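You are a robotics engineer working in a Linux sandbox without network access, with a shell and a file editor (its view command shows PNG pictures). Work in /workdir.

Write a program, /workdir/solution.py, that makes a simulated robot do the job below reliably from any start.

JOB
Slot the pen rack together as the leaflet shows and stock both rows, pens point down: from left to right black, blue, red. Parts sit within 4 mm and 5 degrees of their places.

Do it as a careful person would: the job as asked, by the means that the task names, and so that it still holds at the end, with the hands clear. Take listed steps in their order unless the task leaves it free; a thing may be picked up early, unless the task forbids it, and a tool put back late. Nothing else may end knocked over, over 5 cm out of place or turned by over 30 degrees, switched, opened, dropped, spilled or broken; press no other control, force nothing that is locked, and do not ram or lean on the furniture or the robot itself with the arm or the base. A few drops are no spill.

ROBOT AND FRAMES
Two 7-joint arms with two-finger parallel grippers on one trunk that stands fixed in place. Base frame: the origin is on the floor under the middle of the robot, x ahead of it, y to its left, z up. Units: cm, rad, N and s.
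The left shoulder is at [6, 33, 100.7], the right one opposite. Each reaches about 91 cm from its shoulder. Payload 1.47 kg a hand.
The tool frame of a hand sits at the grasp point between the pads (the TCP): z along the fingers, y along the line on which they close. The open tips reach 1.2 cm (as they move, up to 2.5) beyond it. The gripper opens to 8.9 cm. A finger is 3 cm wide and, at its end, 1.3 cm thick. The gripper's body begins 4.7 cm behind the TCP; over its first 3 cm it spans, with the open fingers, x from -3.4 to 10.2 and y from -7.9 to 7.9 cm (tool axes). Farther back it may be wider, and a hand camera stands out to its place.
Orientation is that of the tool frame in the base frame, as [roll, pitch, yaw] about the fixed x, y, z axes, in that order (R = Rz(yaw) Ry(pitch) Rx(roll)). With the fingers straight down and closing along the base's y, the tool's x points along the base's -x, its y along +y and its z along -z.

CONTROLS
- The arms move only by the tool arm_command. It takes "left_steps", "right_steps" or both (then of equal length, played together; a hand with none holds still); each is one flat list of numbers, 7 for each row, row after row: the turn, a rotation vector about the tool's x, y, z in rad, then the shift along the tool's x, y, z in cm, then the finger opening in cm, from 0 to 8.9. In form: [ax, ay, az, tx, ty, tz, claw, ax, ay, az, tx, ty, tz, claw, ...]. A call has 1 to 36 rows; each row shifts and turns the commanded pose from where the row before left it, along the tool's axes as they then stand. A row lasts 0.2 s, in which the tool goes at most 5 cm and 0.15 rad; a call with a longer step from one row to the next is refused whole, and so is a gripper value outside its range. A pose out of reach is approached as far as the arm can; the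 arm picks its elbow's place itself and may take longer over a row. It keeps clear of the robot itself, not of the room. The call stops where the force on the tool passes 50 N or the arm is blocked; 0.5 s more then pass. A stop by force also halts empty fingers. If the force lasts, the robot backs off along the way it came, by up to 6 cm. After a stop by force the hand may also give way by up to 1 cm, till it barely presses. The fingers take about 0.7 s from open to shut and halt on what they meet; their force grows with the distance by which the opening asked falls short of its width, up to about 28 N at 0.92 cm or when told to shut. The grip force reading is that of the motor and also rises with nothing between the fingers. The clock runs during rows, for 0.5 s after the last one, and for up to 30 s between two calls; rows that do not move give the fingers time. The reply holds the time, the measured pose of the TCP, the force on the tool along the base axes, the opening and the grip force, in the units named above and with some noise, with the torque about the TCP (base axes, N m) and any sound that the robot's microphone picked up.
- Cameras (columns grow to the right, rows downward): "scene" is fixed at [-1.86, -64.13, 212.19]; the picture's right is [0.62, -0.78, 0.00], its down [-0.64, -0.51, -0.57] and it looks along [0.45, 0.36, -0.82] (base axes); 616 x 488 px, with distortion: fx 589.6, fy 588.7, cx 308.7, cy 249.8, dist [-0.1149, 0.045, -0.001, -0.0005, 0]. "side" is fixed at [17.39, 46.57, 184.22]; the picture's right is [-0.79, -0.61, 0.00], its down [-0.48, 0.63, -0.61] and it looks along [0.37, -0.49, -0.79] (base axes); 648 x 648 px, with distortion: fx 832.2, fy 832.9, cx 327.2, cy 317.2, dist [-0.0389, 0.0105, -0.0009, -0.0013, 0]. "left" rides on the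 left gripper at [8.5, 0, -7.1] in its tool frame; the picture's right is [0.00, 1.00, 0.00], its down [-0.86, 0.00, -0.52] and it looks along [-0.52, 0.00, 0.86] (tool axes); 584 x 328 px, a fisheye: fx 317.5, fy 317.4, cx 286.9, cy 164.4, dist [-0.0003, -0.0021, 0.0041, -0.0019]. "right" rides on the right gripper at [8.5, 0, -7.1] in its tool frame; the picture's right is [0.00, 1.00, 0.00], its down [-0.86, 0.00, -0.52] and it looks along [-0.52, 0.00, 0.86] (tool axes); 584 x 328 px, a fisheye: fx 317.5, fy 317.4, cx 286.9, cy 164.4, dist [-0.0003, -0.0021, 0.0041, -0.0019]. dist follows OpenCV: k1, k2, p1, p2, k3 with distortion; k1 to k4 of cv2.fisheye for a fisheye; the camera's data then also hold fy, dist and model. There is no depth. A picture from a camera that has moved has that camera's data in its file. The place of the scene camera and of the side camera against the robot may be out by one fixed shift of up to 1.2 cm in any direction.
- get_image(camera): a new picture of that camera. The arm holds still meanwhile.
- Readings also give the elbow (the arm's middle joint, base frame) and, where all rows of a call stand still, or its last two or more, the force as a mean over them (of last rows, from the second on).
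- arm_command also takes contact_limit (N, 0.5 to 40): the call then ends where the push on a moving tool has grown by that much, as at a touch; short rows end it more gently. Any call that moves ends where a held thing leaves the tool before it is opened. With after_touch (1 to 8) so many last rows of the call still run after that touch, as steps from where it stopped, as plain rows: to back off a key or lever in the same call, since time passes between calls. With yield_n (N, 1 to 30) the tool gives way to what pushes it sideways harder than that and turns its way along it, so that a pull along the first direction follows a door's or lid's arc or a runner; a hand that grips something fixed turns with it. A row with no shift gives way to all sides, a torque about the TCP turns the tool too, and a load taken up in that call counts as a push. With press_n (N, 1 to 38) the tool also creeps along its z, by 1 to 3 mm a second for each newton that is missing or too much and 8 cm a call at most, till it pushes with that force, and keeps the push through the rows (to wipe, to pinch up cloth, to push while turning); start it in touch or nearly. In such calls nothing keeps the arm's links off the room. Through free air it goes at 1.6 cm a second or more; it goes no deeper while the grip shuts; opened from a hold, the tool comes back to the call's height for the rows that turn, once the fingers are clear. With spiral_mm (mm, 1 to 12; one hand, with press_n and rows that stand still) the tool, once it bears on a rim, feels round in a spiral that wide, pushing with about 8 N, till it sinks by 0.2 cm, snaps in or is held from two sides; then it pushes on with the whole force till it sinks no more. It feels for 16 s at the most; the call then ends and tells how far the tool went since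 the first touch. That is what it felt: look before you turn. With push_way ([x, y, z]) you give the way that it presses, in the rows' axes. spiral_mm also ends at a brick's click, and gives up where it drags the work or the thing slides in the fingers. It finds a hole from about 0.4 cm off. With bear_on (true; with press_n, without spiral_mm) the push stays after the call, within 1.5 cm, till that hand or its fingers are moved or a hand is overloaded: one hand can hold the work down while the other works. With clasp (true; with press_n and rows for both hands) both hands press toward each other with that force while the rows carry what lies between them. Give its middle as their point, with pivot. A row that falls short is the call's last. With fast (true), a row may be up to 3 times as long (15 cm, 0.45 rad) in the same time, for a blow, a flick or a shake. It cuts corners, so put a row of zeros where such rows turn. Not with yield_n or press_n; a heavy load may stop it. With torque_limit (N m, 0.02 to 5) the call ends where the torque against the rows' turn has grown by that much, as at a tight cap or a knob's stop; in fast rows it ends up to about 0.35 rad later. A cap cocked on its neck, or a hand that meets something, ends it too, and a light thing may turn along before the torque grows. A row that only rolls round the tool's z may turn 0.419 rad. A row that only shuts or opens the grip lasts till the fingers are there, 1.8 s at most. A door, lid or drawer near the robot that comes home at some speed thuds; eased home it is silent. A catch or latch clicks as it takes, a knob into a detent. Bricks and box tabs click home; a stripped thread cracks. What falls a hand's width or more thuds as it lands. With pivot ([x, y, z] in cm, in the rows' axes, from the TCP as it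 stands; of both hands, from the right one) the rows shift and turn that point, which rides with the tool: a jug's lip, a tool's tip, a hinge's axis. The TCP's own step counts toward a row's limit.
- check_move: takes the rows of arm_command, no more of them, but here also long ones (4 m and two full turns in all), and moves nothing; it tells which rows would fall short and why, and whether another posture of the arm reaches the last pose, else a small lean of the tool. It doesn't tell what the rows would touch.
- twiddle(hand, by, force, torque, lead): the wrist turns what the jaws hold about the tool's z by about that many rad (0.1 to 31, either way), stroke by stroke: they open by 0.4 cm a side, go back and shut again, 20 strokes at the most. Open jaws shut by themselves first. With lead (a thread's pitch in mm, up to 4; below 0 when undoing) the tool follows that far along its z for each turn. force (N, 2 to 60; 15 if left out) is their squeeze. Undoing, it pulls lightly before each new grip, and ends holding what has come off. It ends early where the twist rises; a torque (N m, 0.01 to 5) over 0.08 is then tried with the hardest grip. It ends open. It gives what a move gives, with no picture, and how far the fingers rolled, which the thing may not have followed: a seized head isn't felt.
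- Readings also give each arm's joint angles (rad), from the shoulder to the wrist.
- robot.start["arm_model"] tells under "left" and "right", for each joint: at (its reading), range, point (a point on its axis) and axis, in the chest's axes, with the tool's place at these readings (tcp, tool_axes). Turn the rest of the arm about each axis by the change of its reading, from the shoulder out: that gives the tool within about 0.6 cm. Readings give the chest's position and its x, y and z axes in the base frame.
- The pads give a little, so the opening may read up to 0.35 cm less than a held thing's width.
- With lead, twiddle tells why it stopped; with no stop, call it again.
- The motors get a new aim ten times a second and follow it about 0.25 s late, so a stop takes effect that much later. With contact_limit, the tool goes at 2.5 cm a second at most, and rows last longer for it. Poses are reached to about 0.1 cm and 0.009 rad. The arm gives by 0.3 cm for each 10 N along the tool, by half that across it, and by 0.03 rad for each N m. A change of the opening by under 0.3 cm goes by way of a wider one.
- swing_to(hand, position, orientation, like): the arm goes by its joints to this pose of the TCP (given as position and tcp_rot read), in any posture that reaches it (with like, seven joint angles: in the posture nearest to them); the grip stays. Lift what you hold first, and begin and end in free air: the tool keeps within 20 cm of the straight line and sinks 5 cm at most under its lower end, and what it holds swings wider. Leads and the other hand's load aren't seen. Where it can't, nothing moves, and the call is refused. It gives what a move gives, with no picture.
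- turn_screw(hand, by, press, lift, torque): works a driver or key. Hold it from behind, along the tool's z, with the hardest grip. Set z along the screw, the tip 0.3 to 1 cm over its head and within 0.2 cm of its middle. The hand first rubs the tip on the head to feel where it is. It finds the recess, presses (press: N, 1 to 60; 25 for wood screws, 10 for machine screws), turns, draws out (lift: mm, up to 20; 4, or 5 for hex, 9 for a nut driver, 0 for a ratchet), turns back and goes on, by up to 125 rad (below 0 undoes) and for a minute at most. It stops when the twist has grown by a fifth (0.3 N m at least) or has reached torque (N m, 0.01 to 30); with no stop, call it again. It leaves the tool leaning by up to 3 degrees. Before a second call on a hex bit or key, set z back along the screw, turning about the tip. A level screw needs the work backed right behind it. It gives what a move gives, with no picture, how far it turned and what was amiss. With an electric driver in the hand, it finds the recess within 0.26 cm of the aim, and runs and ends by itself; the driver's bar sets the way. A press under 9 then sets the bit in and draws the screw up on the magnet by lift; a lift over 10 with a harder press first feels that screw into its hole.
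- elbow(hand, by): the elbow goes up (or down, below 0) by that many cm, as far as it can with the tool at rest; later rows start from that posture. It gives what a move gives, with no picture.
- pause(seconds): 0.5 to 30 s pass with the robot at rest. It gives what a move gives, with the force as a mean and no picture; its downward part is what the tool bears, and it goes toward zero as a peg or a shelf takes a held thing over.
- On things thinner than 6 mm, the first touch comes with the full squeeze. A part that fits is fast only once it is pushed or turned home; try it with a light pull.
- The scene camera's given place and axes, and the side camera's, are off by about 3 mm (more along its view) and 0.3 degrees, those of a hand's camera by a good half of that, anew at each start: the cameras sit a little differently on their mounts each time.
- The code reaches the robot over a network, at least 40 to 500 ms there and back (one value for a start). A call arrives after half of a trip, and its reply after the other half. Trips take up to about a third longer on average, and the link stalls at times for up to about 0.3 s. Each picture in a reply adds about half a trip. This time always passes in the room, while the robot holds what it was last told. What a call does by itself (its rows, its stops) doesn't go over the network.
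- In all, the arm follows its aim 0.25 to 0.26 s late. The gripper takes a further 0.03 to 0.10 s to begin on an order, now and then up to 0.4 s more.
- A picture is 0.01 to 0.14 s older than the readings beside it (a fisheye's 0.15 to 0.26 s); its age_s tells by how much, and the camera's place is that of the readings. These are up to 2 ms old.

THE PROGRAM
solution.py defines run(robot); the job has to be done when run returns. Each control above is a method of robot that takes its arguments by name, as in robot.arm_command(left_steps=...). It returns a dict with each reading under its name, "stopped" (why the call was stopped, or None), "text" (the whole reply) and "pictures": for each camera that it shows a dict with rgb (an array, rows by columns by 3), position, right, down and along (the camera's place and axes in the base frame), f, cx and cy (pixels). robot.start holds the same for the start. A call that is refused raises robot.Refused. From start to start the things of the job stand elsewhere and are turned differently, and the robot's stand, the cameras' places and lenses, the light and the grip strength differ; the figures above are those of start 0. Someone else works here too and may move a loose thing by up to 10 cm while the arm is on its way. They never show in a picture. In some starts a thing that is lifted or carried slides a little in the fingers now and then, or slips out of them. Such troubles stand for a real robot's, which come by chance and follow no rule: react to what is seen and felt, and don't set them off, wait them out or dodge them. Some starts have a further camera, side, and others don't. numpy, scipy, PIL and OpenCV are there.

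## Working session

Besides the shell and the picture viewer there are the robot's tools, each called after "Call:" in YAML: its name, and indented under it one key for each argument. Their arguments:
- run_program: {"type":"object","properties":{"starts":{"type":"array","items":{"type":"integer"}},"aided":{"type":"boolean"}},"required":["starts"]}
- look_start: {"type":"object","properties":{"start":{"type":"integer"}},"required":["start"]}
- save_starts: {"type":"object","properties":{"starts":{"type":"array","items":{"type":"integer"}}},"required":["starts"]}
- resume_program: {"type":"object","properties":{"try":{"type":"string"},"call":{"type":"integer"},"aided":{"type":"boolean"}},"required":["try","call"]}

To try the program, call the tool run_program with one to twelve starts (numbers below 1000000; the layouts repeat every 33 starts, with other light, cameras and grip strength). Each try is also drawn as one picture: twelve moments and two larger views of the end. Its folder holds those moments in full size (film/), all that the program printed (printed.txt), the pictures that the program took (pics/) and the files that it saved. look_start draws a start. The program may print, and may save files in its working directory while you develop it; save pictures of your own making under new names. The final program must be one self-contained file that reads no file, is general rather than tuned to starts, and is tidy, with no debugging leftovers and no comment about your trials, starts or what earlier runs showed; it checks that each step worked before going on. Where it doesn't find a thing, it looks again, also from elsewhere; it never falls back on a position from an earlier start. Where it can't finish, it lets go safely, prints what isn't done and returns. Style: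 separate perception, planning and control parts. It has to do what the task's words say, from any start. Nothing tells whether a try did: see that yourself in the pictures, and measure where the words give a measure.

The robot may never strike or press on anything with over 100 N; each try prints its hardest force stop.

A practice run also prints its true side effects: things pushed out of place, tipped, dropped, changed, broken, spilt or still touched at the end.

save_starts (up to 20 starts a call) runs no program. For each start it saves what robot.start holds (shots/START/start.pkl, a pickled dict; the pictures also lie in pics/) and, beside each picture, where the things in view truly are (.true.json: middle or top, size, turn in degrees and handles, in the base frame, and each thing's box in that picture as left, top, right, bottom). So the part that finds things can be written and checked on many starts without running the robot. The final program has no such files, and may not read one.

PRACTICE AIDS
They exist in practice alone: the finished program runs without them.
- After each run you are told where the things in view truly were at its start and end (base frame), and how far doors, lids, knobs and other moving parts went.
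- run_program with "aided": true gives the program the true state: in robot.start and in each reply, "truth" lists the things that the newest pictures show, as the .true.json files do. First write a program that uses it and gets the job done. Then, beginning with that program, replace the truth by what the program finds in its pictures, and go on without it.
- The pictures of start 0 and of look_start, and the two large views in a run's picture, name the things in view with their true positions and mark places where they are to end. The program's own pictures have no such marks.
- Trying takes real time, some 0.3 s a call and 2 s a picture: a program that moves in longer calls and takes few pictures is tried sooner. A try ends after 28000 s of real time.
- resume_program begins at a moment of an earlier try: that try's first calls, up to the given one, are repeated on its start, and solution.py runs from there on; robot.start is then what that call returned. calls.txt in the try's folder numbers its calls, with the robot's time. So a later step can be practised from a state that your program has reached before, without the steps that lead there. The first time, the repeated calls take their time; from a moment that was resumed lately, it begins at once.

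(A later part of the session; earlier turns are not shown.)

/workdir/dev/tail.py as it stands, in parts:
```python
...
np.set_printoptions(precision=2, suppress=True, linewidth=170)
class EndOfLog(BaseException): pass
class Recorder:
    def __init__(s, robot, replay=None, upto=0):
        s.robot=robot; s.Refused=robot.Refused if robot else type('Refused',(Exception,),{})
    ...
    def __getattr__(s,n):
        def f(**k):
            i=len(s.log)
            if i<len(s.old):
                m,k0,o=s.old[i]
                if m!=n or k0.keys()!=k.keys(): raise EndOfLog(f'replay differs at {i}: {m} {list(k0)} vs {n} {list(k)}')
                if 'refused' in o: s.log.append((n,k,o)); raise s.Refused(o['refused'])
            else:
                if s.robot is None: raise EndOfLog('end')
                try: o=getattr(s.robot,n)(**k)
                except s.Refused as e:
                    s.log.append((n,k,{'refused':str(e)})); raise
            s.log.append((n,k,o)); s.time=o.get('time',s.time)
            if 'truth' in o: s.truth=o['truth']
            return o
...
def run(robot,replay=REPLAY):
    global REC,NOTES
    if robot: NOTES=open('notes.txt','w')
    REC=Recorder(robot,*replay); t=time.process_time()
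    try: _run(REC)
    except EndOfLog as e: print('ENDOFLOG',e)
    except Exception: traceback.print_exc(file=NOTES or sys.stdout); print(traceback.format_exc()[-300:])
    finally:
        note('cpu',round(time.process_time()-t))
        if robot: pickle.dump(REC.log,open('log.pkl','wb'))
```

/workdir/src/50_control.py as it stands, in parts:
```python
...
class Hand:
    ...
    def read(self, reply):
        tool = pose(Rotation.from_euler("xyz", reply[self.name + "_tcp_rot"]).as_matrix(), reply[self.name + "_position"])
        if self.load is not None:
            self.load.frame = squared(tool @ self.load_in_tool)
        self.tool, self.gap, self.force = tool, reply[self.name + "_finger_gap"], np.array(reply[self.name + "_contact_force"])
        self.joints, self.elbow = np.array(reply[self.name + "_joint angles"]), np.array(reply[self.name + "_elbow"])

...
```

```bash
cd /workdir; cat src/47_order.py src/50_control.py src/55_arms.py
```

```text
# ======================================================================
# Planning: what to take next
# ======================================================================

HANDY = 0.4                                  # the least rating of a transfer that can be relied on


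class Planner:
    """Decides which part is taken next, by which hand, and where it goes."""

    def __init__(self, scene, hands):
        self.scene, self.hands = scene, hands

    def best_transfer(self, parts, goals, drop, extra=Boxes(), without=()):
        return max((plan_transfer(hand, part, goals, drop, Boxes.joined([extra, self.scene.obstacles(part, *without)]))
                    for part in parts for hand in self.hands), key=lambda transfer: transfer.rating)

    def any_transfer(self, parts, goals, drop):
        """The best transfer, or where that is poor a better way for the hands to get hold of one of the parts."""
        best = self.best_transfer(parts, goals, drop, self.scene.leaning())
        best = self.best_transfer(parts, goals, drop) if best.rating < -1 else best
        rescues = [plan_rescue(hand, part, self.scene.obstacles(part)) for part in parts for hand in self.hands
                   if best.rating < (0 if part.astray else -1)]
        return max([best] + rescues, key=lambda transfer: transfer.rating)

    def goal_for(self, hand, goals, costs, drop):
        """The goal that suits the part in a hand best, clear of leaning pens if that can be had, or None."""
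        options = (best_goal(hand, goals, costs, drop, Boxes.joined([extra, self.scene.obstacles(hand.load)]))
                   for extra in (self.scene.leaning(), Boxes()))
        return next((goal for goal in options if goal is not None), None)

    def standing_sides(self):
        """The room that the side panels will take, with their play."""
        return Boxes.joined(SIDE.boxes.placed(self.scene.home(seat)) for seat in STEPS[0]).grown(0.2)

    def handy_places(self, plate, least=-np.inf):
        """Places on the bare table from which a plate can go to either seat once the side panels stand, and their costs."""
        places, grasps = self.scene.bare_places(), GRASPS[PLATE]
        later, ratings = Boxes.joined([self.standing_sides(), self.scene.obstacles(plate)]), np.full(len(places), -np.inf)
        for hand in self.hands if len(places) else ():
            placing = np.min([rate_strokes(hand, grasps, with_spins(PLATE, [self.scene.home(seat)]), seat.hover, later).max(1)
                              for seat in STEPS[1]], 0) / 2 - [grasp.cost for grasp in grasps]
            easy = np.argsort(-placing)[:12:3]
            taking = rate_strokes(hand, [grasps[index] for index in easy], with_spins(PLATE, places), RISE[PLATE], later)
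            ratings = np.maximum(ratings, (taking / 2 + placing[easy, None]).reshape(len(easy), -1, 2).max((0, 2)))
        costs = sum(np.linalg.norm(places[:, :3, 3] - thing.middle, axis=1) for thing in (self.scene.base, plate)) / 70 - ratings
        bar = max(least, min(HANDY + 0.15, ratings.max(initial=-np.inf) - 0.1))
        best = [index for index in np.argsort(costs) if ratings[index] > bar][:250]
        return places[best], costs[best]

    def destination(self, part, seat):
        """The goals for a part that is meant for a seat or else for the table, their costs, and the height to come down from."""
        if seat is not None:
            return [self.scene.home(seat)], [0.0], seat.hover
        places, costs = self.handy_places(part)
        if not len(places):
            raise Trouble(f"there is no room on the table for the {part.name}")
        return places, costs, RISE[PLATE]

    def plate_to_stage(self):
        """A transfer to a handier place for a plate that lies astray or that the side panels would put out of reach, or None."""
        for plate in sorted(self.scene.loose(PLATE), key=lambda plate: (not plate.astray, -plate.frame[0, 3])):
            rating = -np.inf if plate.astray else min(
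                self.best_transfer([plate], [self.scene.home(seat)], seat.hover, self.standing_sides(), self.scene.loose(SIDE)).rating
                for seat in STEPS[1])
            note('later', rpy(plate.frame), round(rating, 2))
            places = self.handy_places(plate, max(rating, HANDY) + 0.15 if rating > -np.inf else rating)[0] if rating < HANDY else ()
            if len(places):
                transfer = (self.any_transfer if plate.astray else self.best_transfer)([plate], places, RISE[PLATE])
                if transfer.rating > rating:
                    return transfer
        return None

    def next_transfer(self):
        """The transfer to make and the seat that it is for: plates that must make way, then strays, then for the hardest seat."""
        seats, options = self.scene.open_seats(), []
        staging = self.plate_to_stage() if seats == STEPS[0] else None
        if staging is not None:
            return staging, None
        for seat in seats:
            parts = self.scene.loose(*seat.kind)
            transfers = [self.any_transfer(some, [self.scene.home(seat)], seat.hover)
                         for some in ([part for part in parts if part.astray is astray] for astray in (True, False)) if some]
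            transfers = [transfer for transfer in transfers if transfer.rating > -np.inf]
            if transfers:
                options.append(((not transfers[0].part.astray, transfers[-1].rating), transfers[0], seat))
        if not options:
            raise Trouble(f"no part for the {seats[0].name} is to be seen within reach")
        return min(options, key=lambda option: option[0])[1:]


# ======================================================================
# Control: the hands
# ======================================================================

SHOULDERS = {"left": (6.0, 33.0, 0.0), "right": (6.0, -33.0, 0.0)}      # from the chest
BERTH = 2.0                                  # how far the arms keep off each other, unless they pass a part


class Hand:
    """One arm: its latest readings, the pose last commanded, its camera, and the thing it holds and the seat that is for."""

    def __init__(self, robot, name):
        self.robot, self.name, self.other = robot, name, None
        self.side = 1 if name == "left" else -1
        self.shoulder = np.add(robot.start["chest position"], SHOULDERS[name])
        self.load = self.errand = self.tool = None
        self.reserved = Boxes()              # room that the arm is about to need
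        self.berth, self.pictures = BERTH, 0
        self.failures = []                   # tool poses at which a grasp has failed
        self.read(robot.start)
        self.aim, self.opening = self.tool, min(self.gap, WIDE_OPEN)
        picture = robot.start["pictures"][name]
        self.camera = Camera(picture)
        self.camera_offset = (self.tool @ CAMERA)[:3, 3] - picture["position"]      # pictures against readings

    def read(self, reply):
        tool = pose(Rotation.from_euler("xyz", reply[self.name + "_tcp_rot"]).as_matrix(), reply[self.name + "_position"])
        if self.load is not None:
            self.load.frame = squared(tool @ self.load_in_tool)
        self.tool, self.gap, self.force = tool, reply[self.name + "_finger_gap"], np.array(reply[self.name + "_contact_force"])
        self.joints, self.elbow = np.array(reply[self.name + "_joint angles"]), np.array(reply[self.name + "_elbow"])

    @property
    def load_in_tool(self):
        return inverse(self.tool) @ self.load.frame

    def call(self, control, **arguments):
        try:
            reply = getattr(self.robot, control)(**arguments)
        except self.robot.Refused as refusal:
            raise Trouble(f"the {self.name} arm refused a move: {refusal}") from None
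        self.read(reply)
        self.other.read(reply)
        return reply

    def body(self, sag=0.0):
        """The arm with its load, which may hang lower by the sag."""
        load = self.load and self.load.shape.boxes.placed(self.load_in_tool).swept(-sag * self.tool[2, :3])
        return Body(self.shoulder, self.gap, load)

    def boxes(self, margin=0.0):
        """The arm and the hand as they stand, without what the hand holds."""
        return Body(self.shoulder, self.gap, margin=margin).boxes(self.tool, self.elbow)

    def let_go(self):
        """Note that the held thing is no longer in the fingers."""
        thing, self.load = self.load, None
        thing.grasp, thing.astray = None, True
        return thing

    def take_hold(self, part, grasp, frame):
        """Note that the fingers have closed on a part that stood at a pose; the pads have centred it between them."""
        offset = as_twist(inverse(self.tool @ grasp.pinch) @ frame @ grasp.tool @ grasp.pinch) * [1, 0, 1, 0, 1, 0]
        part.frame = self.tool @ grasp.pinch @ as_frame(offset) @ inverse(grasp.tool @ grasp.pinch)
        part.carrier, part.grasp, part.astray, self.load = None, grasp, False, part

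    def tool_for(self, frame):
        """The tool pose that puts the held thing at a pose."""
        return frame @ inverse(self.load_in_tool)

    def rows(self, poses):
        """The argument that takes the hand from the first pose through the others."""
        twists = [as_twist(inverse(a) @ b) for a, b in zip(poses, poses[1:])]
        return {self.name + "_steps": [float(value) for twist in twists for value in (*twist[3:], *twist[:3], self.opening)]}

    def can_pass(self, corners):
        return "would fall short" not in self.robot.check_move(**self.rows([self.aim] + corners))["text"]

    def send(self, poses, **options):
        """Play one row to each pose; returns why the arm stopped early, or None."""
        for first in range(0, len(poses), 36):
            path = [self.aim] + poses[first:first + 36]
            stopped, self.aim = self.call("arm_command", **self.rows(path), **options)["stopped"], path[-1]
            if stopped:                      # the commanded pose stays on its line, as far along as the tool got
                along = np.concatenate([line(a, b, 0.02, 0.2) for a, b in zip(path, path[1:])])
                self.aim = min(along, key=lambda frame: gap_between(frame, self.tool) @ np.array([1, 0.02]))
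            if self.load is not None and (self.gap < self.load.grasp.width - 0.35 or "left the tool" in (stopped or "")):
                lost = self.let_go()
                raise Trouble(f"the {lost.name} has left the {self.name} hand")
            if stopped:
                return stopped
        return None

    def through(self, corners, step, degrees=7.5, rests=1):
        """Row poses along straight legs through the corners, resting at each."""
        poses = [self.aim]
        for corner in corners:
            poses += list(line(poses[-1], corner, step, degrees)[1:]) + [corner] * rests
        return poses[1:]

    def go(self, *corners, step=3.0):
        """Move through free air and come to rest."""
        stopped = self.send(self.through(corners, step) + [corners[-1]])
        if stopped:
            raise Trouble(f"the {self.name} arm {stopped}")
        if gap_between(self.tool, self.aim)[0] > 2.0:
            self.aim = self.tool
            raise Trouble(f"the {self.name} arm fell short of its goal")

    def feel(self, *corners, limit=3.0, step=0.15):
        """Move slowly and stop at a touch; returns whether there was one."""
        return bool(self.send(self.through(corners, step, 1.5, rests=0), contact_limit=limit))

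    def trim(self, share):
        """Take it that a share of the gap between the commanded and the measured pose will last."""
        miss = as_twist(inverse(self.aim) @ self.tool)
        note('trim', self.tool[:3, 3] - self.aim[:3, 3], np.degrees(self.aim[:3, :3] @ miss[3:]))
        self.aim = self.aim @ as_frame(share * miss)

    def settle(self, *corners, rounds=1):
        """Creep to a nearby pose; each round averages more of the arm's error away."""
        for done in range(rounds):
            self.go(*corners[-1 if done else 0:], step=0.6)
            self.trim(0.35 if rounds == 1 else 0.8 / (done + 1))

    def grip(self, opening):
        self.opening = opening
        self.send([self.aim])

    def swing(self, target):
        """Go to a pose by the joints, into the elbow-up posture."""
        posture, way = Posture(self.shoulder, target[None]), target[:3, 3] - self.shoulder
        like = [-self.side * math.atan2(way[1], way[0]), 0.3, 0.0, 1.6, -self.side * posture.twist[0], posture.flex[0],
                self.side * posture.roll[0]]
        reply = self.call("swing_to", hand=self.name, position=target[:3, 3].tolist(), like=[float(angle) for angle in like],
                          orientation=Rotation.from_matrix(target[:3, :3]).as_euler("xyz").tolist())
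        self.aim = self.tool if reply["stopped"] else target
        if reply["stopped"]:
            raise Trouble(f"the {self.name} arm {reply['stopped']}")

    def look(self):
        picture, self.pictures = self.robot.get_image(camera=self.name)["pictures"][self.name], self.pictures + 1
        blocked = [hand.boxes(0.1) for hand in (self, self.other)]
        if self.load is not None and self.load.shape is PEN and self.load.grasp.regular:      # seen end on, it tells nothing sure
            blocked.append(self.load.boxes.grown(0.2))
        return View(self.camera, moved(camera_pose(picture), self.camera_offset), Boxes.joined(blocked), picture["rgb"])


# ======================================================================
# Control: getting about
# ======================================================================

class Arms:
    """Moves both hands among the things of the scene."""

    def __init__(self, robot, scene):
        self.scene, self.hands = scene, (Hand(robot, "left"), Hand(robot, "right"))
        self.hands[0].other, self.hands[1].other = self.hands[::-1]

    @property
    def loaded(self):
        """The hand that holds a part, or None."""
        return next((hand for hand in self.hands if hand.load is not None), None)

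    def nearest(self, thing):
        return min(self.hands, key=lambda hand: np.linalg.norm(thing.middle - hand.shoulder))

    def obstacles(self, hand):
        return Boxes.joined([self.scene.obstacles(hand.load), hand.other.boxes().grown(hand.other.berth), hand.other.reserved])

    def route(self, hand, goal):
        """A load stays low over the work place, away from the table's edges, and with room under it to slide."""
        obstacles, area = self.obstacles(hand), np.array([stand.middle for stand in self.scene.stands.values()])
        for sag, margins in ((SLIDE, (1.5, 0.8)), (SLIDE / 2, (0.8,)), (0, (0.8, 0.3))) if hand.load else ():
            router, hanging = Router(hand.body(sag), hand.aim, goal, obstacles), hand.tool[2, 3] - hand.load.boxes.lowest
            with contextlib.suppress(Blocked):
                return router.improve(*router.search(margins, area), lambda points: self.scene.risk_at(points - hanging * Z))
            note('no route with sag', sag)
        return Router(hand.body(), hand.aim, goal, obstacles).search((3.0, 1.8, 0.8, 0.3))[0]

    def travel(self, hand, goal):
        route = self.route(hand, goal)
        if not hand.can_pass(route):
            raise Blocked(f"the {hand.name} arm cannot follow its route")
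        hand.go(*route, step=4.5 if hand.load is None else 2.5)
        hand.trim(0.7)
        note(hand.name[0], 'travel', len(route), rpy(hand.tool), 'q', hand.joints)

    def above(self, hand, tool, most=SLIDE + 0.8):
        """The pose as far over a tool pose, up to a limit, as the hand can go straight."""
        steps = np.array([moved(tool, up * Z) for up in np.linspace(0, most, 7)])
        room = hand.body().assess(steps, self.obstacles(hand), 0.3)[0]
        return steps[max(0, np.cumprod(room > min(room[0] - 0.15, 0.3)).sum() - 1)]

    def park(self, hand, yielding=True):
        """Take a hand up and back, and its elbow to the top; if the other arm is in the way, that goes first."""
        home = hand_pose((41, hand.side * 42, 111), 0)
        try:
            if gap_between(hand.aim, home)[0] > 1.0:
                self.travel(hand, home)
        except Blocked:
            if not yielding:
                raise
            self.park(hand.other, False)
            self.travel(hand, home)
        if abs(hand.joints[2]) > 0.3 and hand.load is None:
            hand.swing(home)
            note('swung', hand.joints)

    def wake(self, hand):
        """Bring a hand from wherever it starts to above the table."""
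        hand.opening = WIDE_OPEN
        above = moved(hand.aim, max(0, 111 - hand.aim[2, 3]) * Z)
        hand.go(above, pose(above[:3, :3], (50, hand.side * 30, 111)), step=4.5)
        hand.swing(hand_pose((63, hand.side * 19, 108), 0, 25))

    def withdraw(self, hand):
        """After trouble, take a hand gently straight up until it is clear of everything."""
        if hand.load is None and hand.opening == 0:
            hand.grip(hand.gap + 0.3)
        steps = np.array([moved(hand.aim, up * Z) for up in np.arange(0, 9, 0.5)])
        room = hand.body().assess(steps, self.obstacles(hand), 0.1)[0]
        target = steps[np.minimum(room, 1.0).argmax()]
        if gap_between(hand.aim, target)[0] > 0.1:
            hand.feel(target, limit=8.0, step=0.3)


# ======================================================================
# Control: looking
# ======================================================================

FOUND = 0.6                                  # the support that a missing part must have after a close look


class Eyes:
    """Takes the hands' cameras to where they tell most, and keeps the scene up to date."""

    def __init__(self, arms):
        self.arms, self.scene, self.hands, self.acquainted = arms, arms.scene, arms.hands, False

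    def overview(self, thorough):
        """Pictures of the whole work place, each time from a little elsewhere; a loaded hand joins in only to be thorough."""
        views = []
        for hand in self.hands:
            if hand.load is not None and not thorough:
                views.append(hand.look())
                continue
            for x, y, azimuth, tilt in ((63, 19, 0, 25), (68, 31, -25, 48)):
                offset = RANDOM.uniform((-3, -1, 0), (1, 3, 3)) * (hand.pictures > 1) + 3 * Z * (hand.load is not None)
                with contextlib.suppress(Blocked):
                    self.arms.travel(hand, hand_pose(((x, y, 108) + offset) * [1, hand.side, 1], hand.side * azimuth, tilt))
                views.append(hand.look())
        return views

    def inspect(self, hand, things, count=1, known=(), with_mount=False, lowest=91.0):
        """Pictures from the places where the hand's camera adds most to what the known views tell about the things."""
        targets, views = {thing: Boxes.joined([self.scene.boxes(thing), hand.other.boxes()]) for thing in things}, []
        for _ in range(count):
            options = plan_viewpoints(hand.body(), hand.camera, hand.aim, targets, [*known, *views], self.arms.obstacles(hand), with_mount, lowest)
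            for option in options[:12]:
                with contextlib.suppress(Blocked):
                    self.arms.travel(hand, option)
                    break
                note('blocked', rpy(option))
            views.append(hand.look())
        return views

    def look_around(self, hands, things, count=2, known=(), **options):
        """Pictures of things by each of some hands in turn, with the other one out of the way."""
        views = []
        for hand in hands:
            self.arms.park(hand.other)
            views += self.inspect(hand, things, count, [*known, *views], **options)
        return views

    def survey(self, thorough):
        """Find out anew how everything stands."""
        views = self.overview(thorough)
        self.scene.survey(views)
        if not self.acquainted:
            self.get_acquainted(views)
        if self.arms.loaded is None:
            self.verify(self.scene.carried_by(self.scene.base), views)
            self.scene.strike_off([part for part in self.scene.loose() if self.scene.missing(*part.kind) < 0])      # of a wrong colour
            for kind in dict.fromkeys(seat.kind for seat in SEATS):
                while self.scene.missing(*kind) > 0 and self.search(kind, views):
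                    pass

    def get_acquainted(self, views):
        """Find the parts where they are laid out, and how the cameras sit."""
        stores = [self.scene.stands[HOLDER], self.scene.stands[PEN_BLOCK]]
        self.scene.find_plates(views)
        for stand in stores:
            self.scene.take_stock(stand, views)
        close = [view for hand in self.hands for view in self.look_around([hand], [self.scene.base], 3, with_mount=True)]
        self.scene.calibrate(views + close)
        for stand in stores:
            closer = views + self.look_around([self.arms.nearest(stand)], self.scene.carried_by(stand) or [stand], 2, views)
            self.scene.take_stock(stand, closer)
            self.scene.confirm(stand, closer)
        self.acquainted = True

    def search(self, kind, views):
        """Look for a missing part from ever more places, adding to the views; a find counts once it has had a close look."""
        suspects, looked_at = [thing for thing in self.scene.gone if thing.kind == kind][-1:], []
        places = [Thing(part.shape, moved(part.frame, (TABLE_Z - part.boxes.lowest) * Z), astray=True) for part in suspects]
        places += list(self.scene.stands.values())
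        for _ in range(9):
            part, support = self.scene.seek(*kind, views, suspects)
            examined = part is not None and any(np.linalg.norm(part.middle - thing.middle) < 3.0 for thing in looked_at)
            if examined and support > FOUND:
                self.scene.enter(part, views)
                return True
            if support > SEEN and not examined:
                suspects.append(part)
                places.insert(0, part)
            if not places:
                break
            looked_at.append(places.pop(0))
            hands = self.hands if looked_at[-1] is self.scene.base else [self.arms.nearest(looked_at[-1])]
            views += self.look_around(hands, looked_at[-1:], 2, views, lowest=94.0)
        return False

    def verify(self, parts, views):
        """Whether parts sit in the rack, from the top down. One that fails a closer look too is struck off, unless it bears others."""
        amiss = []
        for part in sorted(parts, key=lambda part: -SEATS.index(part.seat)):
            if self.scene.is_home(part, views) or self.scene.bears(part):
                continue
            closer = self.look_around(self.hands, [part], lowest=94.0)
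            if self.scene.measure_rack(closer) and not self.scene.is_home(part, closer):
                amiss.append(part.seat)
                part.dislodge()
                self.scene.strike_off([part])
        return amiss
```

```bash
cd /workdir; cat src/57_handle.py src/60_job.py; cat dev/load.py dev/rp.py dev/e_rescue.py
```

```text
# ======================================================================
# Control: taking, passing and putting down
# ======================================================================

class Handling:
    """Grips parts and lets go of them."""

    def __init__(self, eyes):
        self.eyes, self.arms, self.scene = eyes, eyes.arms, eyes.scene

    def reach_for(self, transfer, known=()):
        """Bring the open fingers before a part, looking on the way; returns how far off they stand."""
        hand, part = transfer.hand, transfer.part
        views = [*known, *self.eyes.inspect(hand, [part], 1 if part.on_table or part.carrier else 2, known)]
        self.scene.confirm_loose(part, views)
        hand.grip(transfer.grasp.opening)
        far = RISE[part.shape] + 1.5 * (part.shape is SIDE and part.carrier is not None)
        self.arms.travel(hand, moved(transfer.tool, far * transfer.approach))
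        self.scene.confirm_loose(part, views + [hand.look()])
        return far

    def close_on(self, transfer, far):
        """Feel the way in and shut the fingers; if they don't get the part, they go back out."""
        hand, grasp, goal, approach = transfer.hand, transfer.grasp, transfer.tool, transfer.approach
        fine = grasp.opening - grasp.width < 0.8
        hand.settle(moved(goal, (0.8 if fine else far) * approach), rounds=3 if fine else 1)
        touched = hand.feel(moved(goal, 0.5 * approach), step=0.45) if grasp.deeper and not fine else False
        touched = touched or hand.feel(moved(goal, -grasp.deeper * approach), step=0.1 if fine or grasp.deeper else 0.45)
        note('at', tw(inverse(goal) @ hand.tool), touched)
        inside = (hand.tool - goal)[:3, 3] @ approach < (0.25 if fine or grasp.deeper else 0.5)
        if inside and touched and grasp.deeper:           # the tips reach further as they close
            hand.go(moved(hand.aim, (0.15 + max(0.0, fingertip(grasp.width) - fingertip(grasp.opening))) * approach), step=0.2)
        if inside:
            hand.grip(0.0)
            note('gripped', hand.gap, hand.force, tw(inverse(goal) @ hand.tool))
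            if abs(hand.gap - grasp.width) <= 0.3:
                return
            hand.grip(grasp.opening)
        hand.feel(moved(goal, far * approach), limit=8.0, step=0.3)
        raise Trouble(f"the fingers {'did not close on' if inside else 'met something on the way to'} the {transfer.part.name}")

    def grip(self, transfer, known=()):
        """Get a part between the fingers; a grasp that fails is less likely to be chosen again."""
        note('pick', transfer.part.name, transfer.hand.name, round(transfer.rating, 2), rpy(transfer.grasp.tool), transfer.grasp.width, transfer.grasp.regular, transfer.lift)
        try:
            self.close_on(transfer, self.reach_for(transfer, known))
        except Trouble:
            transfer.hand.failures.append(transfer.tool)
            raise

    def pick(self, transfer):
        """Take a part from where it stands or lies."""
        hand, part, astray = transfer.hand, transfer.part, transfer.part.astray
        self.arms.park(hand.other)
        if abs(hand.joints[2]) > 0.6:
            self.arms.park(hand)
        self.grip(transfer)
        lifted = moved(hand.aim, RISE[part.shape] * transfer.approach if transfer.lift is None else transfer.lift)
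        hand.take_hold(part, transfer.grasp, transfer.frame)
        if astray and hand.feel(lifted, limit=10.0, step=0.3):
            hand.failures.append(hand.tool)
            self.release(hand)
            raise Trouble(f"the {part.name} does not come free")
        hand.go(lifted, self.arms.above(hand, lifted), step=0.8)
        if part.shape is not PEN:
            self.scene.measure(part, [hand.look()])

    def release(self, hand):
        """Open the fingers and take them back the way they came."""
        grasp, part = hand.load.grasp, hand.let_go()
        way = part.frame[:3, :3] @ grasp.approach
        hand.grip(grasp.opening)
        hand.go(moved(hand.aim, 0.8 * way), step=0.2)
        hand.go(moved(hand.aim, (2.0 if part.shape is PLATE else 4.0) * way), step=1.0)

    def hand_over(self, giver, goals, drop):
        """Pass the held part to the other hand, with a view to its goals."""
        taker, part, old = giver.other, giver.load, giver.load.grasp
        self.arms.park(taker)
        tool, transfer = plan_handover(giver, goals, drop, self.scene.obstacles(part), self.scene.risk_at)
        note('HANDOVER', part.name, giver.name, rpy(tool))
        self.arms.travel(giver, tool)
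        giver.berth = taker.berth = 0.3
        try:
            self.grip(transfer, [giver.look()])
            way, frame = part.frame[:3, :3] @ old.approach, transfer.frame
            taker.take_hold(giver.let_go(), transfer.grasp, frame)
            taker.errand = giver.errand
            giver.grip(old.opening)
            giver.go(moved(giver.aim, 0.8 * way), step=0.2)
            giver.go(moved(giver.aim, (RISE[part.shape] - 0.8) * way), step=0.8)
            self.arms.park(giver)
        finally:
            giver.berth = taker.berth = BERTH
        if part.shape is not PEN:
            self.scene.measure(part, [taker.look()])

    def lay_down(self, hand, goal):
        """Put the held plate level on the table."""
        plate = hand.load
        self.arms.travel(hand, self.arms.above(hand, hand.tool_for(moved(goal, RISE[PLATE] * Z))))
        self.scene.confirm(plate, [hand.look()])
        hand.feel(hand.tool_for(moved(goal, 0.7 * Z)), step=0.45)
        hand.feel(hand.tool_for(moved(goal, -0.3 * Z)), step=0.12)
        note('laid', rpy(plate.frame))
        if plate.frame[2, 3] - goal[2, 3] > 0.4:
            raise Trouble("the plate met something on its way to the table")
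        plate.frame = upright(plate.frame, TABLE_Z + SHEET / 2)
        self.release(hand)
        plate.astray = False
        self.scene.confirm(plate, [hand.look()], needed=False)

    def set_aside(self, hand):
        """Lower whatever a hand holds till it touches the table, and let go of it."""
        self.arms.park(hand.other)
        tool = plan_rest(hand, self.scene.bare_places(), self.scene.obstacles(hand.load))
        self.arms.travel(hand, moved(tool, 3.0 * Z))
        hand.feel(moved(tool, -1.0 * Z), step=0.2)
        self.release(hand)


# ======================================================================
# Control: putting a part in
# ======================================================================

# Where to try in turn against an opening as seen, in cm along the base's x and y.
PROBES = [(0, 0), (0, 0), (0, 0.05), (0, -0.05), (0.06, 0), (0, 0.1), (0, -0.1), (-0.06, 0), (0, 0.15), (0, -0.15),
          (0.12, 0.04), (-0.12, -0.04), (0, 0.2), (0, -0.2)]
POISED, CAUGHT, ENGAGED = -0.27, 0.35, 0.6   # depths of an end that is just over its opening, just in it and safely in it


class Insertion:
    """One hand lowers its part from over a seat into it while the other looks on.

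    The ends go in one after the other, the nearer one first, which tilts the wrist toward the shoulder.
    """

    def __init__(self, eyes, hand, seat):
        self.eyes, self.scene, self.hand, self.part, self.seat, self.seen_from = eyes, eyes.scene, hand, hand.load, seat, []
        self.place = aligned(seat.shape, seat.frame, inverse(self.scene.base.frame) @ self.part.frame)
        self.order = np.argsort(np.linalg.norm(self.scene.mouths(seat) - hand.shoulder, axis=1))
        self.ends = apply(inverse(self.place) @ seat.frame, seat.ends)[self.order]

    @property
    def home(self):
        return self.scene.base.frame @ self.place

    @property
    def mouths(self):
        return self.scene.mouths(self.seat)[self.order]

    @property
    def depths(self):
        """How far each end is in its opening."""
        return (self.mouths - apply(self.part.frame, self.ends))[:, 2]

    def watch(self, anew, needed=False):
        """Measure the part and the rack with both cameras; the free hand finds a new place if asked, or if they don't show."""
        rack = [self.scene.part_in(guide) for guide in self.seat.guides if guide] or [self.scene.base]
        for move in (anew, True, True):
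            own = [self.hand.look()]
            if move:
                self.seen_from += self.eyes.inspect(self.hand.other, [self.part] + rack, 1, own + self.seen_from, lowest=82.0)
            views = own + [self.seen_from[-1] if move else self.hand.other.look()]
            if self.scene.measure_rack(views) and self.scene.measure(self.part, views) in (True, needed or None):
                return
        raise Trouble(f"the {self.part.name} and the rack do not show as they should")

    def peck(self, depths, lead, probe):
        """Try to get the leading end into its opening."""
        hand, seat, targets, order = self.hand, self.seat, self.mouths, np.arange(len(self.ends))
        inward = (0.4, -0.04)[lead] * (seat.shape is SIDE) * unit(targets[-1] - targets[0])      # short of the groove's end
        targets[lead:] += self.scene.base.frame[:3, :2] @ PROBES[probe] + inward
        start = np.where(order < lead, np.minimum(depths, ENGAGED), max(seat.entry - seat.clear, min(depths[lead], 0)) + POISED)
        start = start + (order > lead) * (POISED - ENGAGED)
        finish = np.where(order > lead, POISED, ENGAGED)
        above, inside = (hand.tool_for(line_up(self.home, self.ends, targets - np.outer(each, Z), lead)) for each in (start, finish))
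        if probe:
            hand.trim(0.25)
        hand.settle(*[moved(hand.aim, 0.15 * Z)] * (probe > 0), above, rounds=1 if probe or lead else 3)
        hand.feel(inside, limit=2.0, step=0.25 if seat.shape is PEN else 0.07)
        note('peck', lead, probe, (apply(self.part.frame, self.ends) - self.mouths).dot(self.scene.base.frame[:3, :3]).ravel(), hand.force)

    def push_home(self, limit):
        hand, home = self.hand, self.home
        if self.part.frame[2, 3] - home[2, 3] > 0.6:
            hand.feel(hand.tool_for(moved(home, 0.4 * Z)), limit=limit, step=0.3 if self.seat.shape is PEN else 0.15)
        hand.feel(hand.tool_for(moved(home, -0.4 * Z)), limit=limit, step=0.1)
        note('home', limit, tw(inverse(home) @ self.part.frame), hand.force)

    def lower(self):
        """Look before each move, and end when the part has been pushed home."""
        probes, limits = [0] * len(self.ends), [3.0, 5.0, 8.0, 12.0]
        for attempt in range(30):
            self.watch(anew=attempt % 7 == 6)
            depths = self.depths
            lead = int((depths < CAUGHT).argmax())
            note('depths', depths)
            if depths.min() > self.seat.entry - 0.3 and len(limits) < 4:
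                return
            if depths.min() >= CAUGHT and limits:
                self.push_home(limits.pop(0))
                if self.seat.shape is PEN and self.depths[0] > self.seat.entry - 0.75 * POCKET_DEPTH:
                    return                   # its point is in the pocket, and too little of it shows for another look
            elif depths.min() < CAUGHT and probes[lead] < len(PROBES):
                self.peck(depths, lead, probes[lead])
                probes[lead] += 1
            else:
                break
        raise Trouble(f"the {self.seat.name} does not go in")

    def carry_out(self):
        hand = self.hand
        hand.reserved = hand.boxes(0.5).swept((self.home - self.part.frame)[2, 3] * Z).grown(0.5)
        try:
            self.watch(anew=True, needed=True)
            hover = hand.tool_for(moved(self.home, self.seat.hover * Z))
            hand.go(moved(hover, max(0.0, hand.aim[2, 3] - hover[2, 3]) * Z), hover, step=1.0)
            self.lower()
        finally:
            hand.reserved = Boxes()


# ======================================================================
# The job
# ======================================================================

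PATIENCE = 7                                 # setbacks in a row, with no further part in place, before giving up
MOST_PASSES = 4                              # of a part between the hands in one go


class Job:
    def __init__(self, robot):
        self.scene = Scene()
        self.arms = Arms(robot, self.scene)
        self.eyes, self.planner = Eyes(self.arms), Planner(self.scene, self.arms.hands)
        self.handling = Handling(self.eyes)
        self.setbacks = self.most_seated = 0

    def fetch(self):
        transfer, seat = self.planner.next_transfer()
        transfer.hand.errand = seat
        self.handling.pick(transfer)

    def deliver(self, regrasp=False):
        """Take the held part to where it should go; it changes hands till one has a grasp that will do."""
        for passes in range(MOST_PASSES + 1):
            hand = self.arms.loaded
            part, seat = hand.load, hand.errand
            goals, costs, drop = self.planner.destination(part, seat)
            suitable = part.grasp.regular and (passes or not regrasp)
            goal = self.planner.goal_for(hand, goals, costs, drop) if suitable else None
            if goal is not None:
                self.arms.park(hand.other)
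                return self.handling.lay_down(hand, goal) if seat is None else self.fill(hand, seat, goal)
            if passes < MOST_PASSES:
                self.handling.hand_over(hand, goals, drop)
        raise Trouble(f"no hand gets a good grasp of the {part.name}")

    def fill(self, hand, seat, goal):
        """Put the held part into its seat, let go, and see that it sits."""
        part, tool = hand.load, hand.tool_for(goal)
        try:
            self.arms.travel(hand, self.arms.above(hand, moved(tool, seat.hover * Z)))
            Insertion(self.eyes, hand, seat).carry_out()
        except Trouble:
            hand.failures += [tool] * (hand.load is not None)
            raise
        self.handling.release(hand)
        part.lodge(self.scene.base, seat.frame, seat)
        note('SEATED', seat.name)
        self.check([part], [each.look() for each in self.arms.hands])
        seated = len(self.scene.carried_by(self.scene.base))
        if seated > self.most_seated:
            self.most_seated, self.setbacks, hand.failures, hand.other.failures = seated, 0, [], []

    def check(self, parts, views):
        self.scene.measure_rack(views)
        for seat in self.eyes.verify(parts, views):
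            raise Trouble(f"the {seat.name} does not sit in its place")

    def build(self):
        """Go on from the present state to the end, and look the rack over from both sides."""
        if self.arms.loaded is not None:
            self.deliver(regrasp=self.setbacks in (3, 5))
        while self.scene.open_seats():
            self.fetch()
            self.deliver()
        parts = self.scene.carried_by(self.scene.base)
        note('AUDIT')
        self.check(parts, self.eyes.look_around(self.arms.hands, parts))

    def finish(self):
        """Let go of whatever is held, take the hands away, and tell what isn't done."""
        for hand in sorted(self.arms.hands, key=lambda hand: hand.load is None):
            with contextlib.suppress(Trouble):
                self.arms.withdraw(hand)
                if hand.load is not None:
                    self.handling.set_aside(hand)
                self.arms.park(hand)
        parts = {seat: self.scene.part_in(seat) for seat in SEATS}
        undone = [seat.name for seat, part in parts.items() if part is None or not sits(seat.shape, part.frame, self.scene.home(seat))]
        print(f"Not in place: {', '.join(undone)}." if undone else "The rack is put together and stocked.")

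    def work(self):
        for hand in self.arms.hands:
            with contextlib.suppress(Trouble):
                self.arms.wake(hand)
        while self.setbacks < PATIENCE:
            try:
                for hand in self.arms.hands:
                    self.arms.withdraw(hand)
                self.eyes.survey(thorough=self.setbacks > 1)
                self.build()
                break
            except Trouble as trouble:
                note('TROUBLE', trouble)
                print(f"Trouble: {trouble}.")
                self.setbacks += 1
        self.finish()


def run(robot):
    Job(robot).work()
import pickle,json,glob,sys,time
for f in sorted(glob.glob('/workdir/src/*.py')): exec(compile(open(f).read(),f,'exec'))
def note(*a):
    if globals().get('DEBUG'): print(*a)
def rpy(F): return np.r_[F[:3,3],Rotation.from_matrix(F[:3,:3]).as_euler('xyz',degrees=True)]
def tw(F): t=as_twist(F); return np.r_[t[:3],np.degrees(t[3:])]
np.set_printoptions(precision=2,suppress=True,linewidth=170)
SH={'left':np.array([6,33,100.7]),'right':np.array([6,-33,100.7])}
def toolof(o,h): return pose(Rotation.from_euler('xyz',o[h+'_tcp_rot']).as_matrix(),o[h+'_position'])
def layout(n):
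    T={}
    for f in glob.glob(f'/workdir/shots/{n}/pics/*.true.json'):
        for t in json.load(open(f))['things']:
            if 'yaw' in t: T[(t['name'],tuple(t['centre']))]=t
    g=lambda nm:sorted([t for t in T.values() if t['name']==nm],key=lambda t:t['centre'][0])
    F=lambda t,z,a:shift(t['centre'][0],t['centre'][1],z)@spin(Z,t['yaw']+a)
    L=dict(plates=[F(t,75.45,90) for t in g('hole plate')],header=F(g('header panel')[0],74.6,90),sides=[F(t,74.6,90) for t in g('side panel')],pens=[F(t,74.6,0) for t in g('click pen')])
    L['base']=[F(t,74,90) for t in g('pen rack base')]; L['block']=[F(t,74,90) for t in g('pen block')]
    return L,T
def xya(F): return np.r_[F[:3,3],heading(F[:3,0])]
def logviews(run):
    l=pickle.load(open(f'/workdir/runs/{run}/log.pkl','rb')); out=[];last=l[0][2]; st=last
    cams={c:Camera(p) for c,p in st['pictures'].items()}
    off={h:(toolof(st,h)@CAMERA)[:3,3]-st['pictures'][h]['position'] for h in SH}
    for i,(n,k,o) in enumerate(l):
        if 'time' in o: last=o
        if n=='get_image':
            for c,p in o['pictures'].items():
                v=View(cams[c],moved(camera_pose(p),off.get(c,0)),Boxes.joined(Body(SH[h],last[h+'_finger_gap']).boxes(toolof(last,h),np.array(last[h+'_elbow'])) for h in SH),p['rgb']); v.name=c; v.read=last; v.truth=o.get('truth'); v.call=i; out.append(v)
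    return out,cams,l
def drawfit(fits,vi=0,scale=3,crop=True):
    v=fits[0].outlines[vi].view
    im=cv2.resize(np.clip(v.image[...,::-1],0,255).astype(np.uint8),None,fx=scale,fy=scale,interpolation=cv2.INTER_CUBIC); U=[]
    for f in fits:
        o=f.outlines[vi]; u=v.project(apply(f.frame,o.points)); U.append(u)
        for a,ok,m in zip(u,o.found,f.misses[vi]):
            cv2.circle(im,tuple(((a+.5)*scale-.5).round().astype(int)),1,(0,255,0) if ok and abs(m)<.9 else (0,0,255),-1)
    U=np.vstack(U)
    if crop and len(U):
        a=np.maximum((U.min(0)-12)*scale,0).astype(int); b=((U.max(0)+12)*scale).astype(int); im=im[a[1]:b[1],a[0]:b[0]]
    return im
def sheet(ims,path,width=1900):
    x=y=h=0; pos=[]
    for im in ims:
        if x+im.shape[1]>width and x: x=0;y+=h;h=0
        pos.append((x,y)); x+=im.shape[1]+4; h=max(h,im.shape[0]+4)
    out=np.zeros((y+h,max(p[0]+im.shape[1] for p,im in zip(pos,ims)),3),np.uint8)
    for (x,y),im in zip(pos,ims): out[y:y+im.shape[0],x:x+im.shape[1]]=im
    cv2.imwrite(path,out)
def flatten(v,F,x0,x1,z0,z1,y,res=0.02,ax='xz'):
    a,b=np.meshgrid(np.arange(x0,x1,res),np.arange(z1,z0,-res)); c=0*a+y
    P=np.stack({'xz':[a,c,b],'yz':[c,a,b],'yx':[b,a,c]}[ax],-1)
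    im=np.ascontiguousarray(np.clip(v.colours(v.project(apply(F,P)))[...,::-1],0,255).astype(np.uint8))
    for x in np.arange(np.ceil(x0),x1):
        cv2.putText(im,f'{x:.0f}',(int((x-x0)/res),12),0,.4,(0,255,255))
        for z in np.arange(np.ceil(z0),z1): cv2.circle(im,(int((x-x0)/res),int((z1-z)/res)),1,(0,255,255),-1)
    for z in np.arange(np.ceil(z0),z1): cv2.putText(im,f'{z:.0f}',(0,int((z1-z)/res)),0,.4,(0,255,255))
    return im
"""rp(run,call): replay a try with its own solution.py; returns its globals (G['JOB'] is the job)."""
import os
def rp(run,call):
    s=open(f'/workdir/runs/{run}/solution.py').read(); os.environ['DUMP']='/tmp'
    s=s[:s.index("REPLAY=()")]+f"REPLAY=('/workdir/runs/{run}/log.pkl',{call})\n"+open('/workdir/dev/tail.py').read()
    G={'__name__':'x'}; exec(compile(s,'s','exec'),G); G['NOTES']=open(os.devnull,'w'); ji=G['Job'].__init__
    def init(j,r): G['JOB']=j; ji(j,r)
    G['Job'].__init__=init; G['run'](None,G['REPLAY']); return G

KINDS=[0,5,4,1,6,2,0,7,4,1,5,3]
def inject(J,hand,goal,seat,rnd):
    P=hand.through(J.arms.route(hand,J.arms.above(hand,hand.tool_for(moved(goal,seat.hover*Z)))),2.5)
    k=rnd.randrange(1,len(P)); w=hand.load.grasp.width
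    hand.send(P[:k]); part=hand.let_go(); hand.opening=w+1.2; hand.send([P[k],P[k],P[k],P[k]])
    note('DROP',part.name,part.colour,k,len(P),rpy(part.frame),'lowest',round(part.boxes.lowest,1))
def main_run(robot):
    import random,re
    J=Job(robot); S=J.scene; seed=int(abs(robot.start['left_position'][0])*1000+abs(robot.start['right_position'][1])*77777); rnd=random.Random(seed)
    m=re.search(r'start(\d+)',os.getcwd()); note('cwd',os.getcwd())
    seat=SEATS[KINDS[(int(m.group(1)) if m else seed)%12]]; print('testing',seat.name)
    for h in J.arms.hands: J.arms.wake(h)
    drops=fails=0
    while fails<4:
        try:
            for h in J.arms.hands: J.arms.withdraw(h)
            J.eyes.survey(fails>1)
            if J.arms.loaded is None:
                parts=S.loose(*seat.kind); odd=[p for p in parts if p.astray]
                if S.missing(*seat.kind): print('not found'); note('NOTFOUND'); break
                if drops>=2 and not odd: break
                tr=J.planner.any_transfer(odd or parts,[S.home(seat)],seat.hover)
                if tr.rating==-np.inf: print('no grasp',rpy(tr.part.frame)); note('NOGRASP'); break
                tr.hand.errand=seat; J.handling.pick(tr)
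            for passes in range(5):
                hand=J.arms.loaded
                goal=best_goal(hand,[S.home(seat)],[0.],seat.hover,S.obstacles(hand.load)) if hand.load.grasp.regular else None
                if goal is not None: break
                J.handling.hand_over(hand,[S.home(seat)],seat.hover)
            else: print('passes'); break
            if drops:
                J.arms.park(hand.other); S.confirm(hand.load,[hand.look()]+J.eyes.inspect(hand.other,[hand.load],1,lowest=84)); print('recovered',passes,'passes',fails,'fails'); note('RECOVERED'); fails=0
            if drops>=2: break
            J.arms.park(hand.other); inject(J,hand,goal,seat,rnd); drops+=1
        except Trouble as e: note('TROUBLE',e); print('T:',e); fails+=1
```

```bash
cd /workdir; python3 - <<'E'
s=open('dev/tail.py').read()
s=s.replace("""            i=len(s.log)
            if i<len(s.old):""","""            i=len(s.log)
            if s.robot is not None and time.process_time()-CPU0[0]>CPU_CAP: raise EndOfLog('cpu cap')
            if i<len(s.old):""")
s=s.replace("class EndOfLog(BaseException): pass\n","class EndOfLog(BaseException): pass\nCPU_CAP=globals().get('CPU_CAP',750); CPU0=[0]\n")
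s=s.replace("REC=Recorder(robot,*replay); t=time.process_time()","REC=Recorder(robot,*replay); t=CPU0[0]=time.process_time()")
open('dev/tail.py','w').write(s)
E
ls runs | head -80; ls cases cases/*; ls runs/025_start{30,41,42,47,48}/search_* ; df -h /workdir | tail -1; cat dev/c1.py | head -60
```

```text
003_start7
004_start1
005_start1
006_start1
007_start1
007_start4
008_start1
008_start13
008_start20
009_start0
009_start10
009_start11
009_start13
009_start16
009_start2
009_start20
009_start24
009_start29
009_start31
009_start4
009_start6
010_start1
010_start13
010_start20
011_start1
012_start1
012_start13
012_start2
013_start1
013_start13
013_start2
014_start1
015_start1
016_start1
017_start1
017_start13
017_start4
018_start5
019_start1
019_start13
019_start4
020_start12
020_start14
020_start15
020_start3
020_start8
020_start9
021_start1
021_start12
021_start13
021_start17
021_start18
021_start19
021_start2
021_start23
021_start26
021_start28
021_start5
021_start8
022_start1
022_start12
022_start13
022_start18
022_start19
022_start2
022_start23
022_start28
022_start5
022_start8
023_start33
023_start34
023_start35
023_start37
023_start38
023_start39
023_start40
023_start43
023_start44
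023_start46
023_start49
cases:
024_start0
024_start2
024_start3
024_start4
024_start5

cases/024_start0:
search_0094.pkl

cases/024_start2:
search_0090.pkl

cases/024_start3:
search_0094.pkl
search_0187.pkl
search_0194.pkl
search_0200.pkl

cases/024_start4:
search_0091.pkl
search_0128.pkl
search_0166.pkl
search_0206.pkl

cases/024_start5:
search_0132.pkl
runs/025_start30/search_0138.pkl
runs/025_start30/search_0146.pkl
runs/025_start30/search_0189.pkl
runs/025_start30/search_0282.pkl
runs/025_start30/search_0290.pkl
runs/025_start30/search_0302.pkl
runs/025_start30/search_0378.pkl
runs/025_start30/search_0386.pkl
runs/025_start30/search_0392.pkl
runs/025_start30/search_0470.pkl
runs/025_start30/search_0478.pkl
runs/025_start30/search_0513.pkl
runs/025_start30/search_0607.pkl
runs/025_start30/search_0621.pkl
runs/025_start30/search_0627.pkl
runs/025_start30/search_0673.pkl
runs/025_start30/search_0726.pkl
runs/025_start30/search_0740.pkl
runs/025_start30/search_0746.pkl
runs/025_start30/search_0792.pkl
runs/025_start30/search_0852.pkl
runs/025_start30/search_0866.pkl
runs/025_start30/search_0872.pkl
runs/025_start30/search_0920.pkl
runs/025_start30/search_0973.pkl
runs/025_start30/search_0981.pkl
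runs/025_start30/search_1023.pkl
runs/025_start30/search_1067.pkl
runs/025_start30/search_1127.pkl
runs/025_start30/search_1141.pkl
runs/025_start30/search_1183.pkl
runs/025_start30/search_1221.pkl
runs/025_start30/search_1273.pkl
runs/025_start30/search_1281.pkl
runs/025_start30/search_1293.pkl
runs/025_start30/search_1334.pkl
runs/025_start41/search_0515.pkl
runs/025_start41/search_0690.pkl
runs/025_start41/search_0757.pkl
runs/025_start41/search_0824.pkl
runs/025_start41/search_0891.pkl
runs/025_start41/search_0957.pkl
runs/025_start41/search_1025.pkl
runs/025_start42/search_0133.pkl
runs/025_start47/search_0097.pkl
runs/025_start47/search_0180.pkl
runs/025_start48/search_0090.pkl
/dev/vda        252G  5.1G   77G   7% /
exec(open('/workdir/dev/load.py').read())
from scipy.linalg import block_diag
def adjust(things,views,S,reaches=(6,3,2),wts=None):
    cams=list({v.camera:0 for v in views}); n=len(things); guesses=[t.expected for t in things]
    prior=np.concatenate([STANDING]*n+[MOUNT_SPREAD]*len(cams))**-2.
    state=np.concatenate([np.zeros(6*n)]+[as_twist(c.error) for c in cams])
    for t,g in zip(things,guesses): S.relocate(t,g)
    for reach in reaches:
        O=[(i,Outline(v,t.shape,t.frame,S.boxes(t)).search(reach)) for i,t in enumerate(things) for v in views]
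        for scale in (reach/2,reach/4,max(.4,reach/6)):
            H,g=np.diag(prior),prior*state
            for i,o in O:
                w,m,s=o.linearise(things[i].frame); rows=np.zeros((len(w),len(state))); j=6*(n+cams.index(o.view.camera))
                rows[:,6*i:6*i+6]=twist_slopes(w,s,things[i].frame); rows[:,j:j+6]=-twist_slopes(w,s,o.view.pose)
                W=o.weight*o.found/(1+(m/scale)**2); H=H+rows.T@(rows*W[:,None]); g=g+rows.T@(W*m)
            state=state-np.linalg.solve(H,g)
            for i,t in enumerate(things): S.relocate(t,guesses[i]@as_frame(state[6*i:6*i+6]))
            for j,c in enumerate(cams,n): c.error=as_frame(state[6*j:6*j+6])
    return np.sqrt(np.diag(np.linalg.inv(H)))
def one(run):
    V,cams,l=logviews(run); S=Scene(); ov=V[:4]; S.survey(ov); S.find_plates(ov)
    for s in (HOLDER,PEN_BLOCK): S.take_stock(S.stands[s],ov)
    F0={t:t.frame.copy() for t in S.things}; E0={c:c.error.copy() for c in cams.values()}; out=[]
    b=S.base.frame; true=shift(61+5*round((b[0,3]-61)/5),2+5*round((b[1,3]-2)/5),74)
    allt=[S.base]+S.loose(PLATE)+[S.stands[HOLDER],S.stands[PEN_BLOCK]]
    for name,T,W in (('close',[S.base],V[4:10]),('b10',[S.base],V[:10]),('bp6',allt[:3],V[4:10]),('bp10',allt[:3],V[:10]),('all10',allt,V[:10]),('all14',allt,V[:14])):
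        for t in F0: t.frame=F0[t].copy()
        for c in E0: c.error=E0[c].copy()
        sd=adjust(T,W,S); e=tw(inverse(true)@S.base.frame)
        sup=[Fit(t.shape,t.expected,V[:14],UNMOVED*2,S.boxes(t)).support for t in allt]
        out.append((name,e,np.array(sup),np.r_[tw(cams['left'].error),tw(cams['right'].error)]))
    return run,out
if __name__=='__main__':
    import multiprocessing as mp,os
    runs=sorted(os.path.basename(r) for r in glob.glob('/workdir/runs/h25*')); R={}
    with mp.get_context('fork').Pool(2) as P:
        for run,out in P.imap(one,runs):
            for name,e,sup,c in out:
                R.setdefault(name,[]).append(np.r_[e,sup.mean(),sup.min()])
                if run[-2:] in('30','36'): print(run,name,e,sup,c)
    for k,v in R.items(): v=np.array(v); print(k,'mean',v.mean(0).round(3),'sd',v.std(0).round(3),'minsup',v[:,-1].min().round(2))
```

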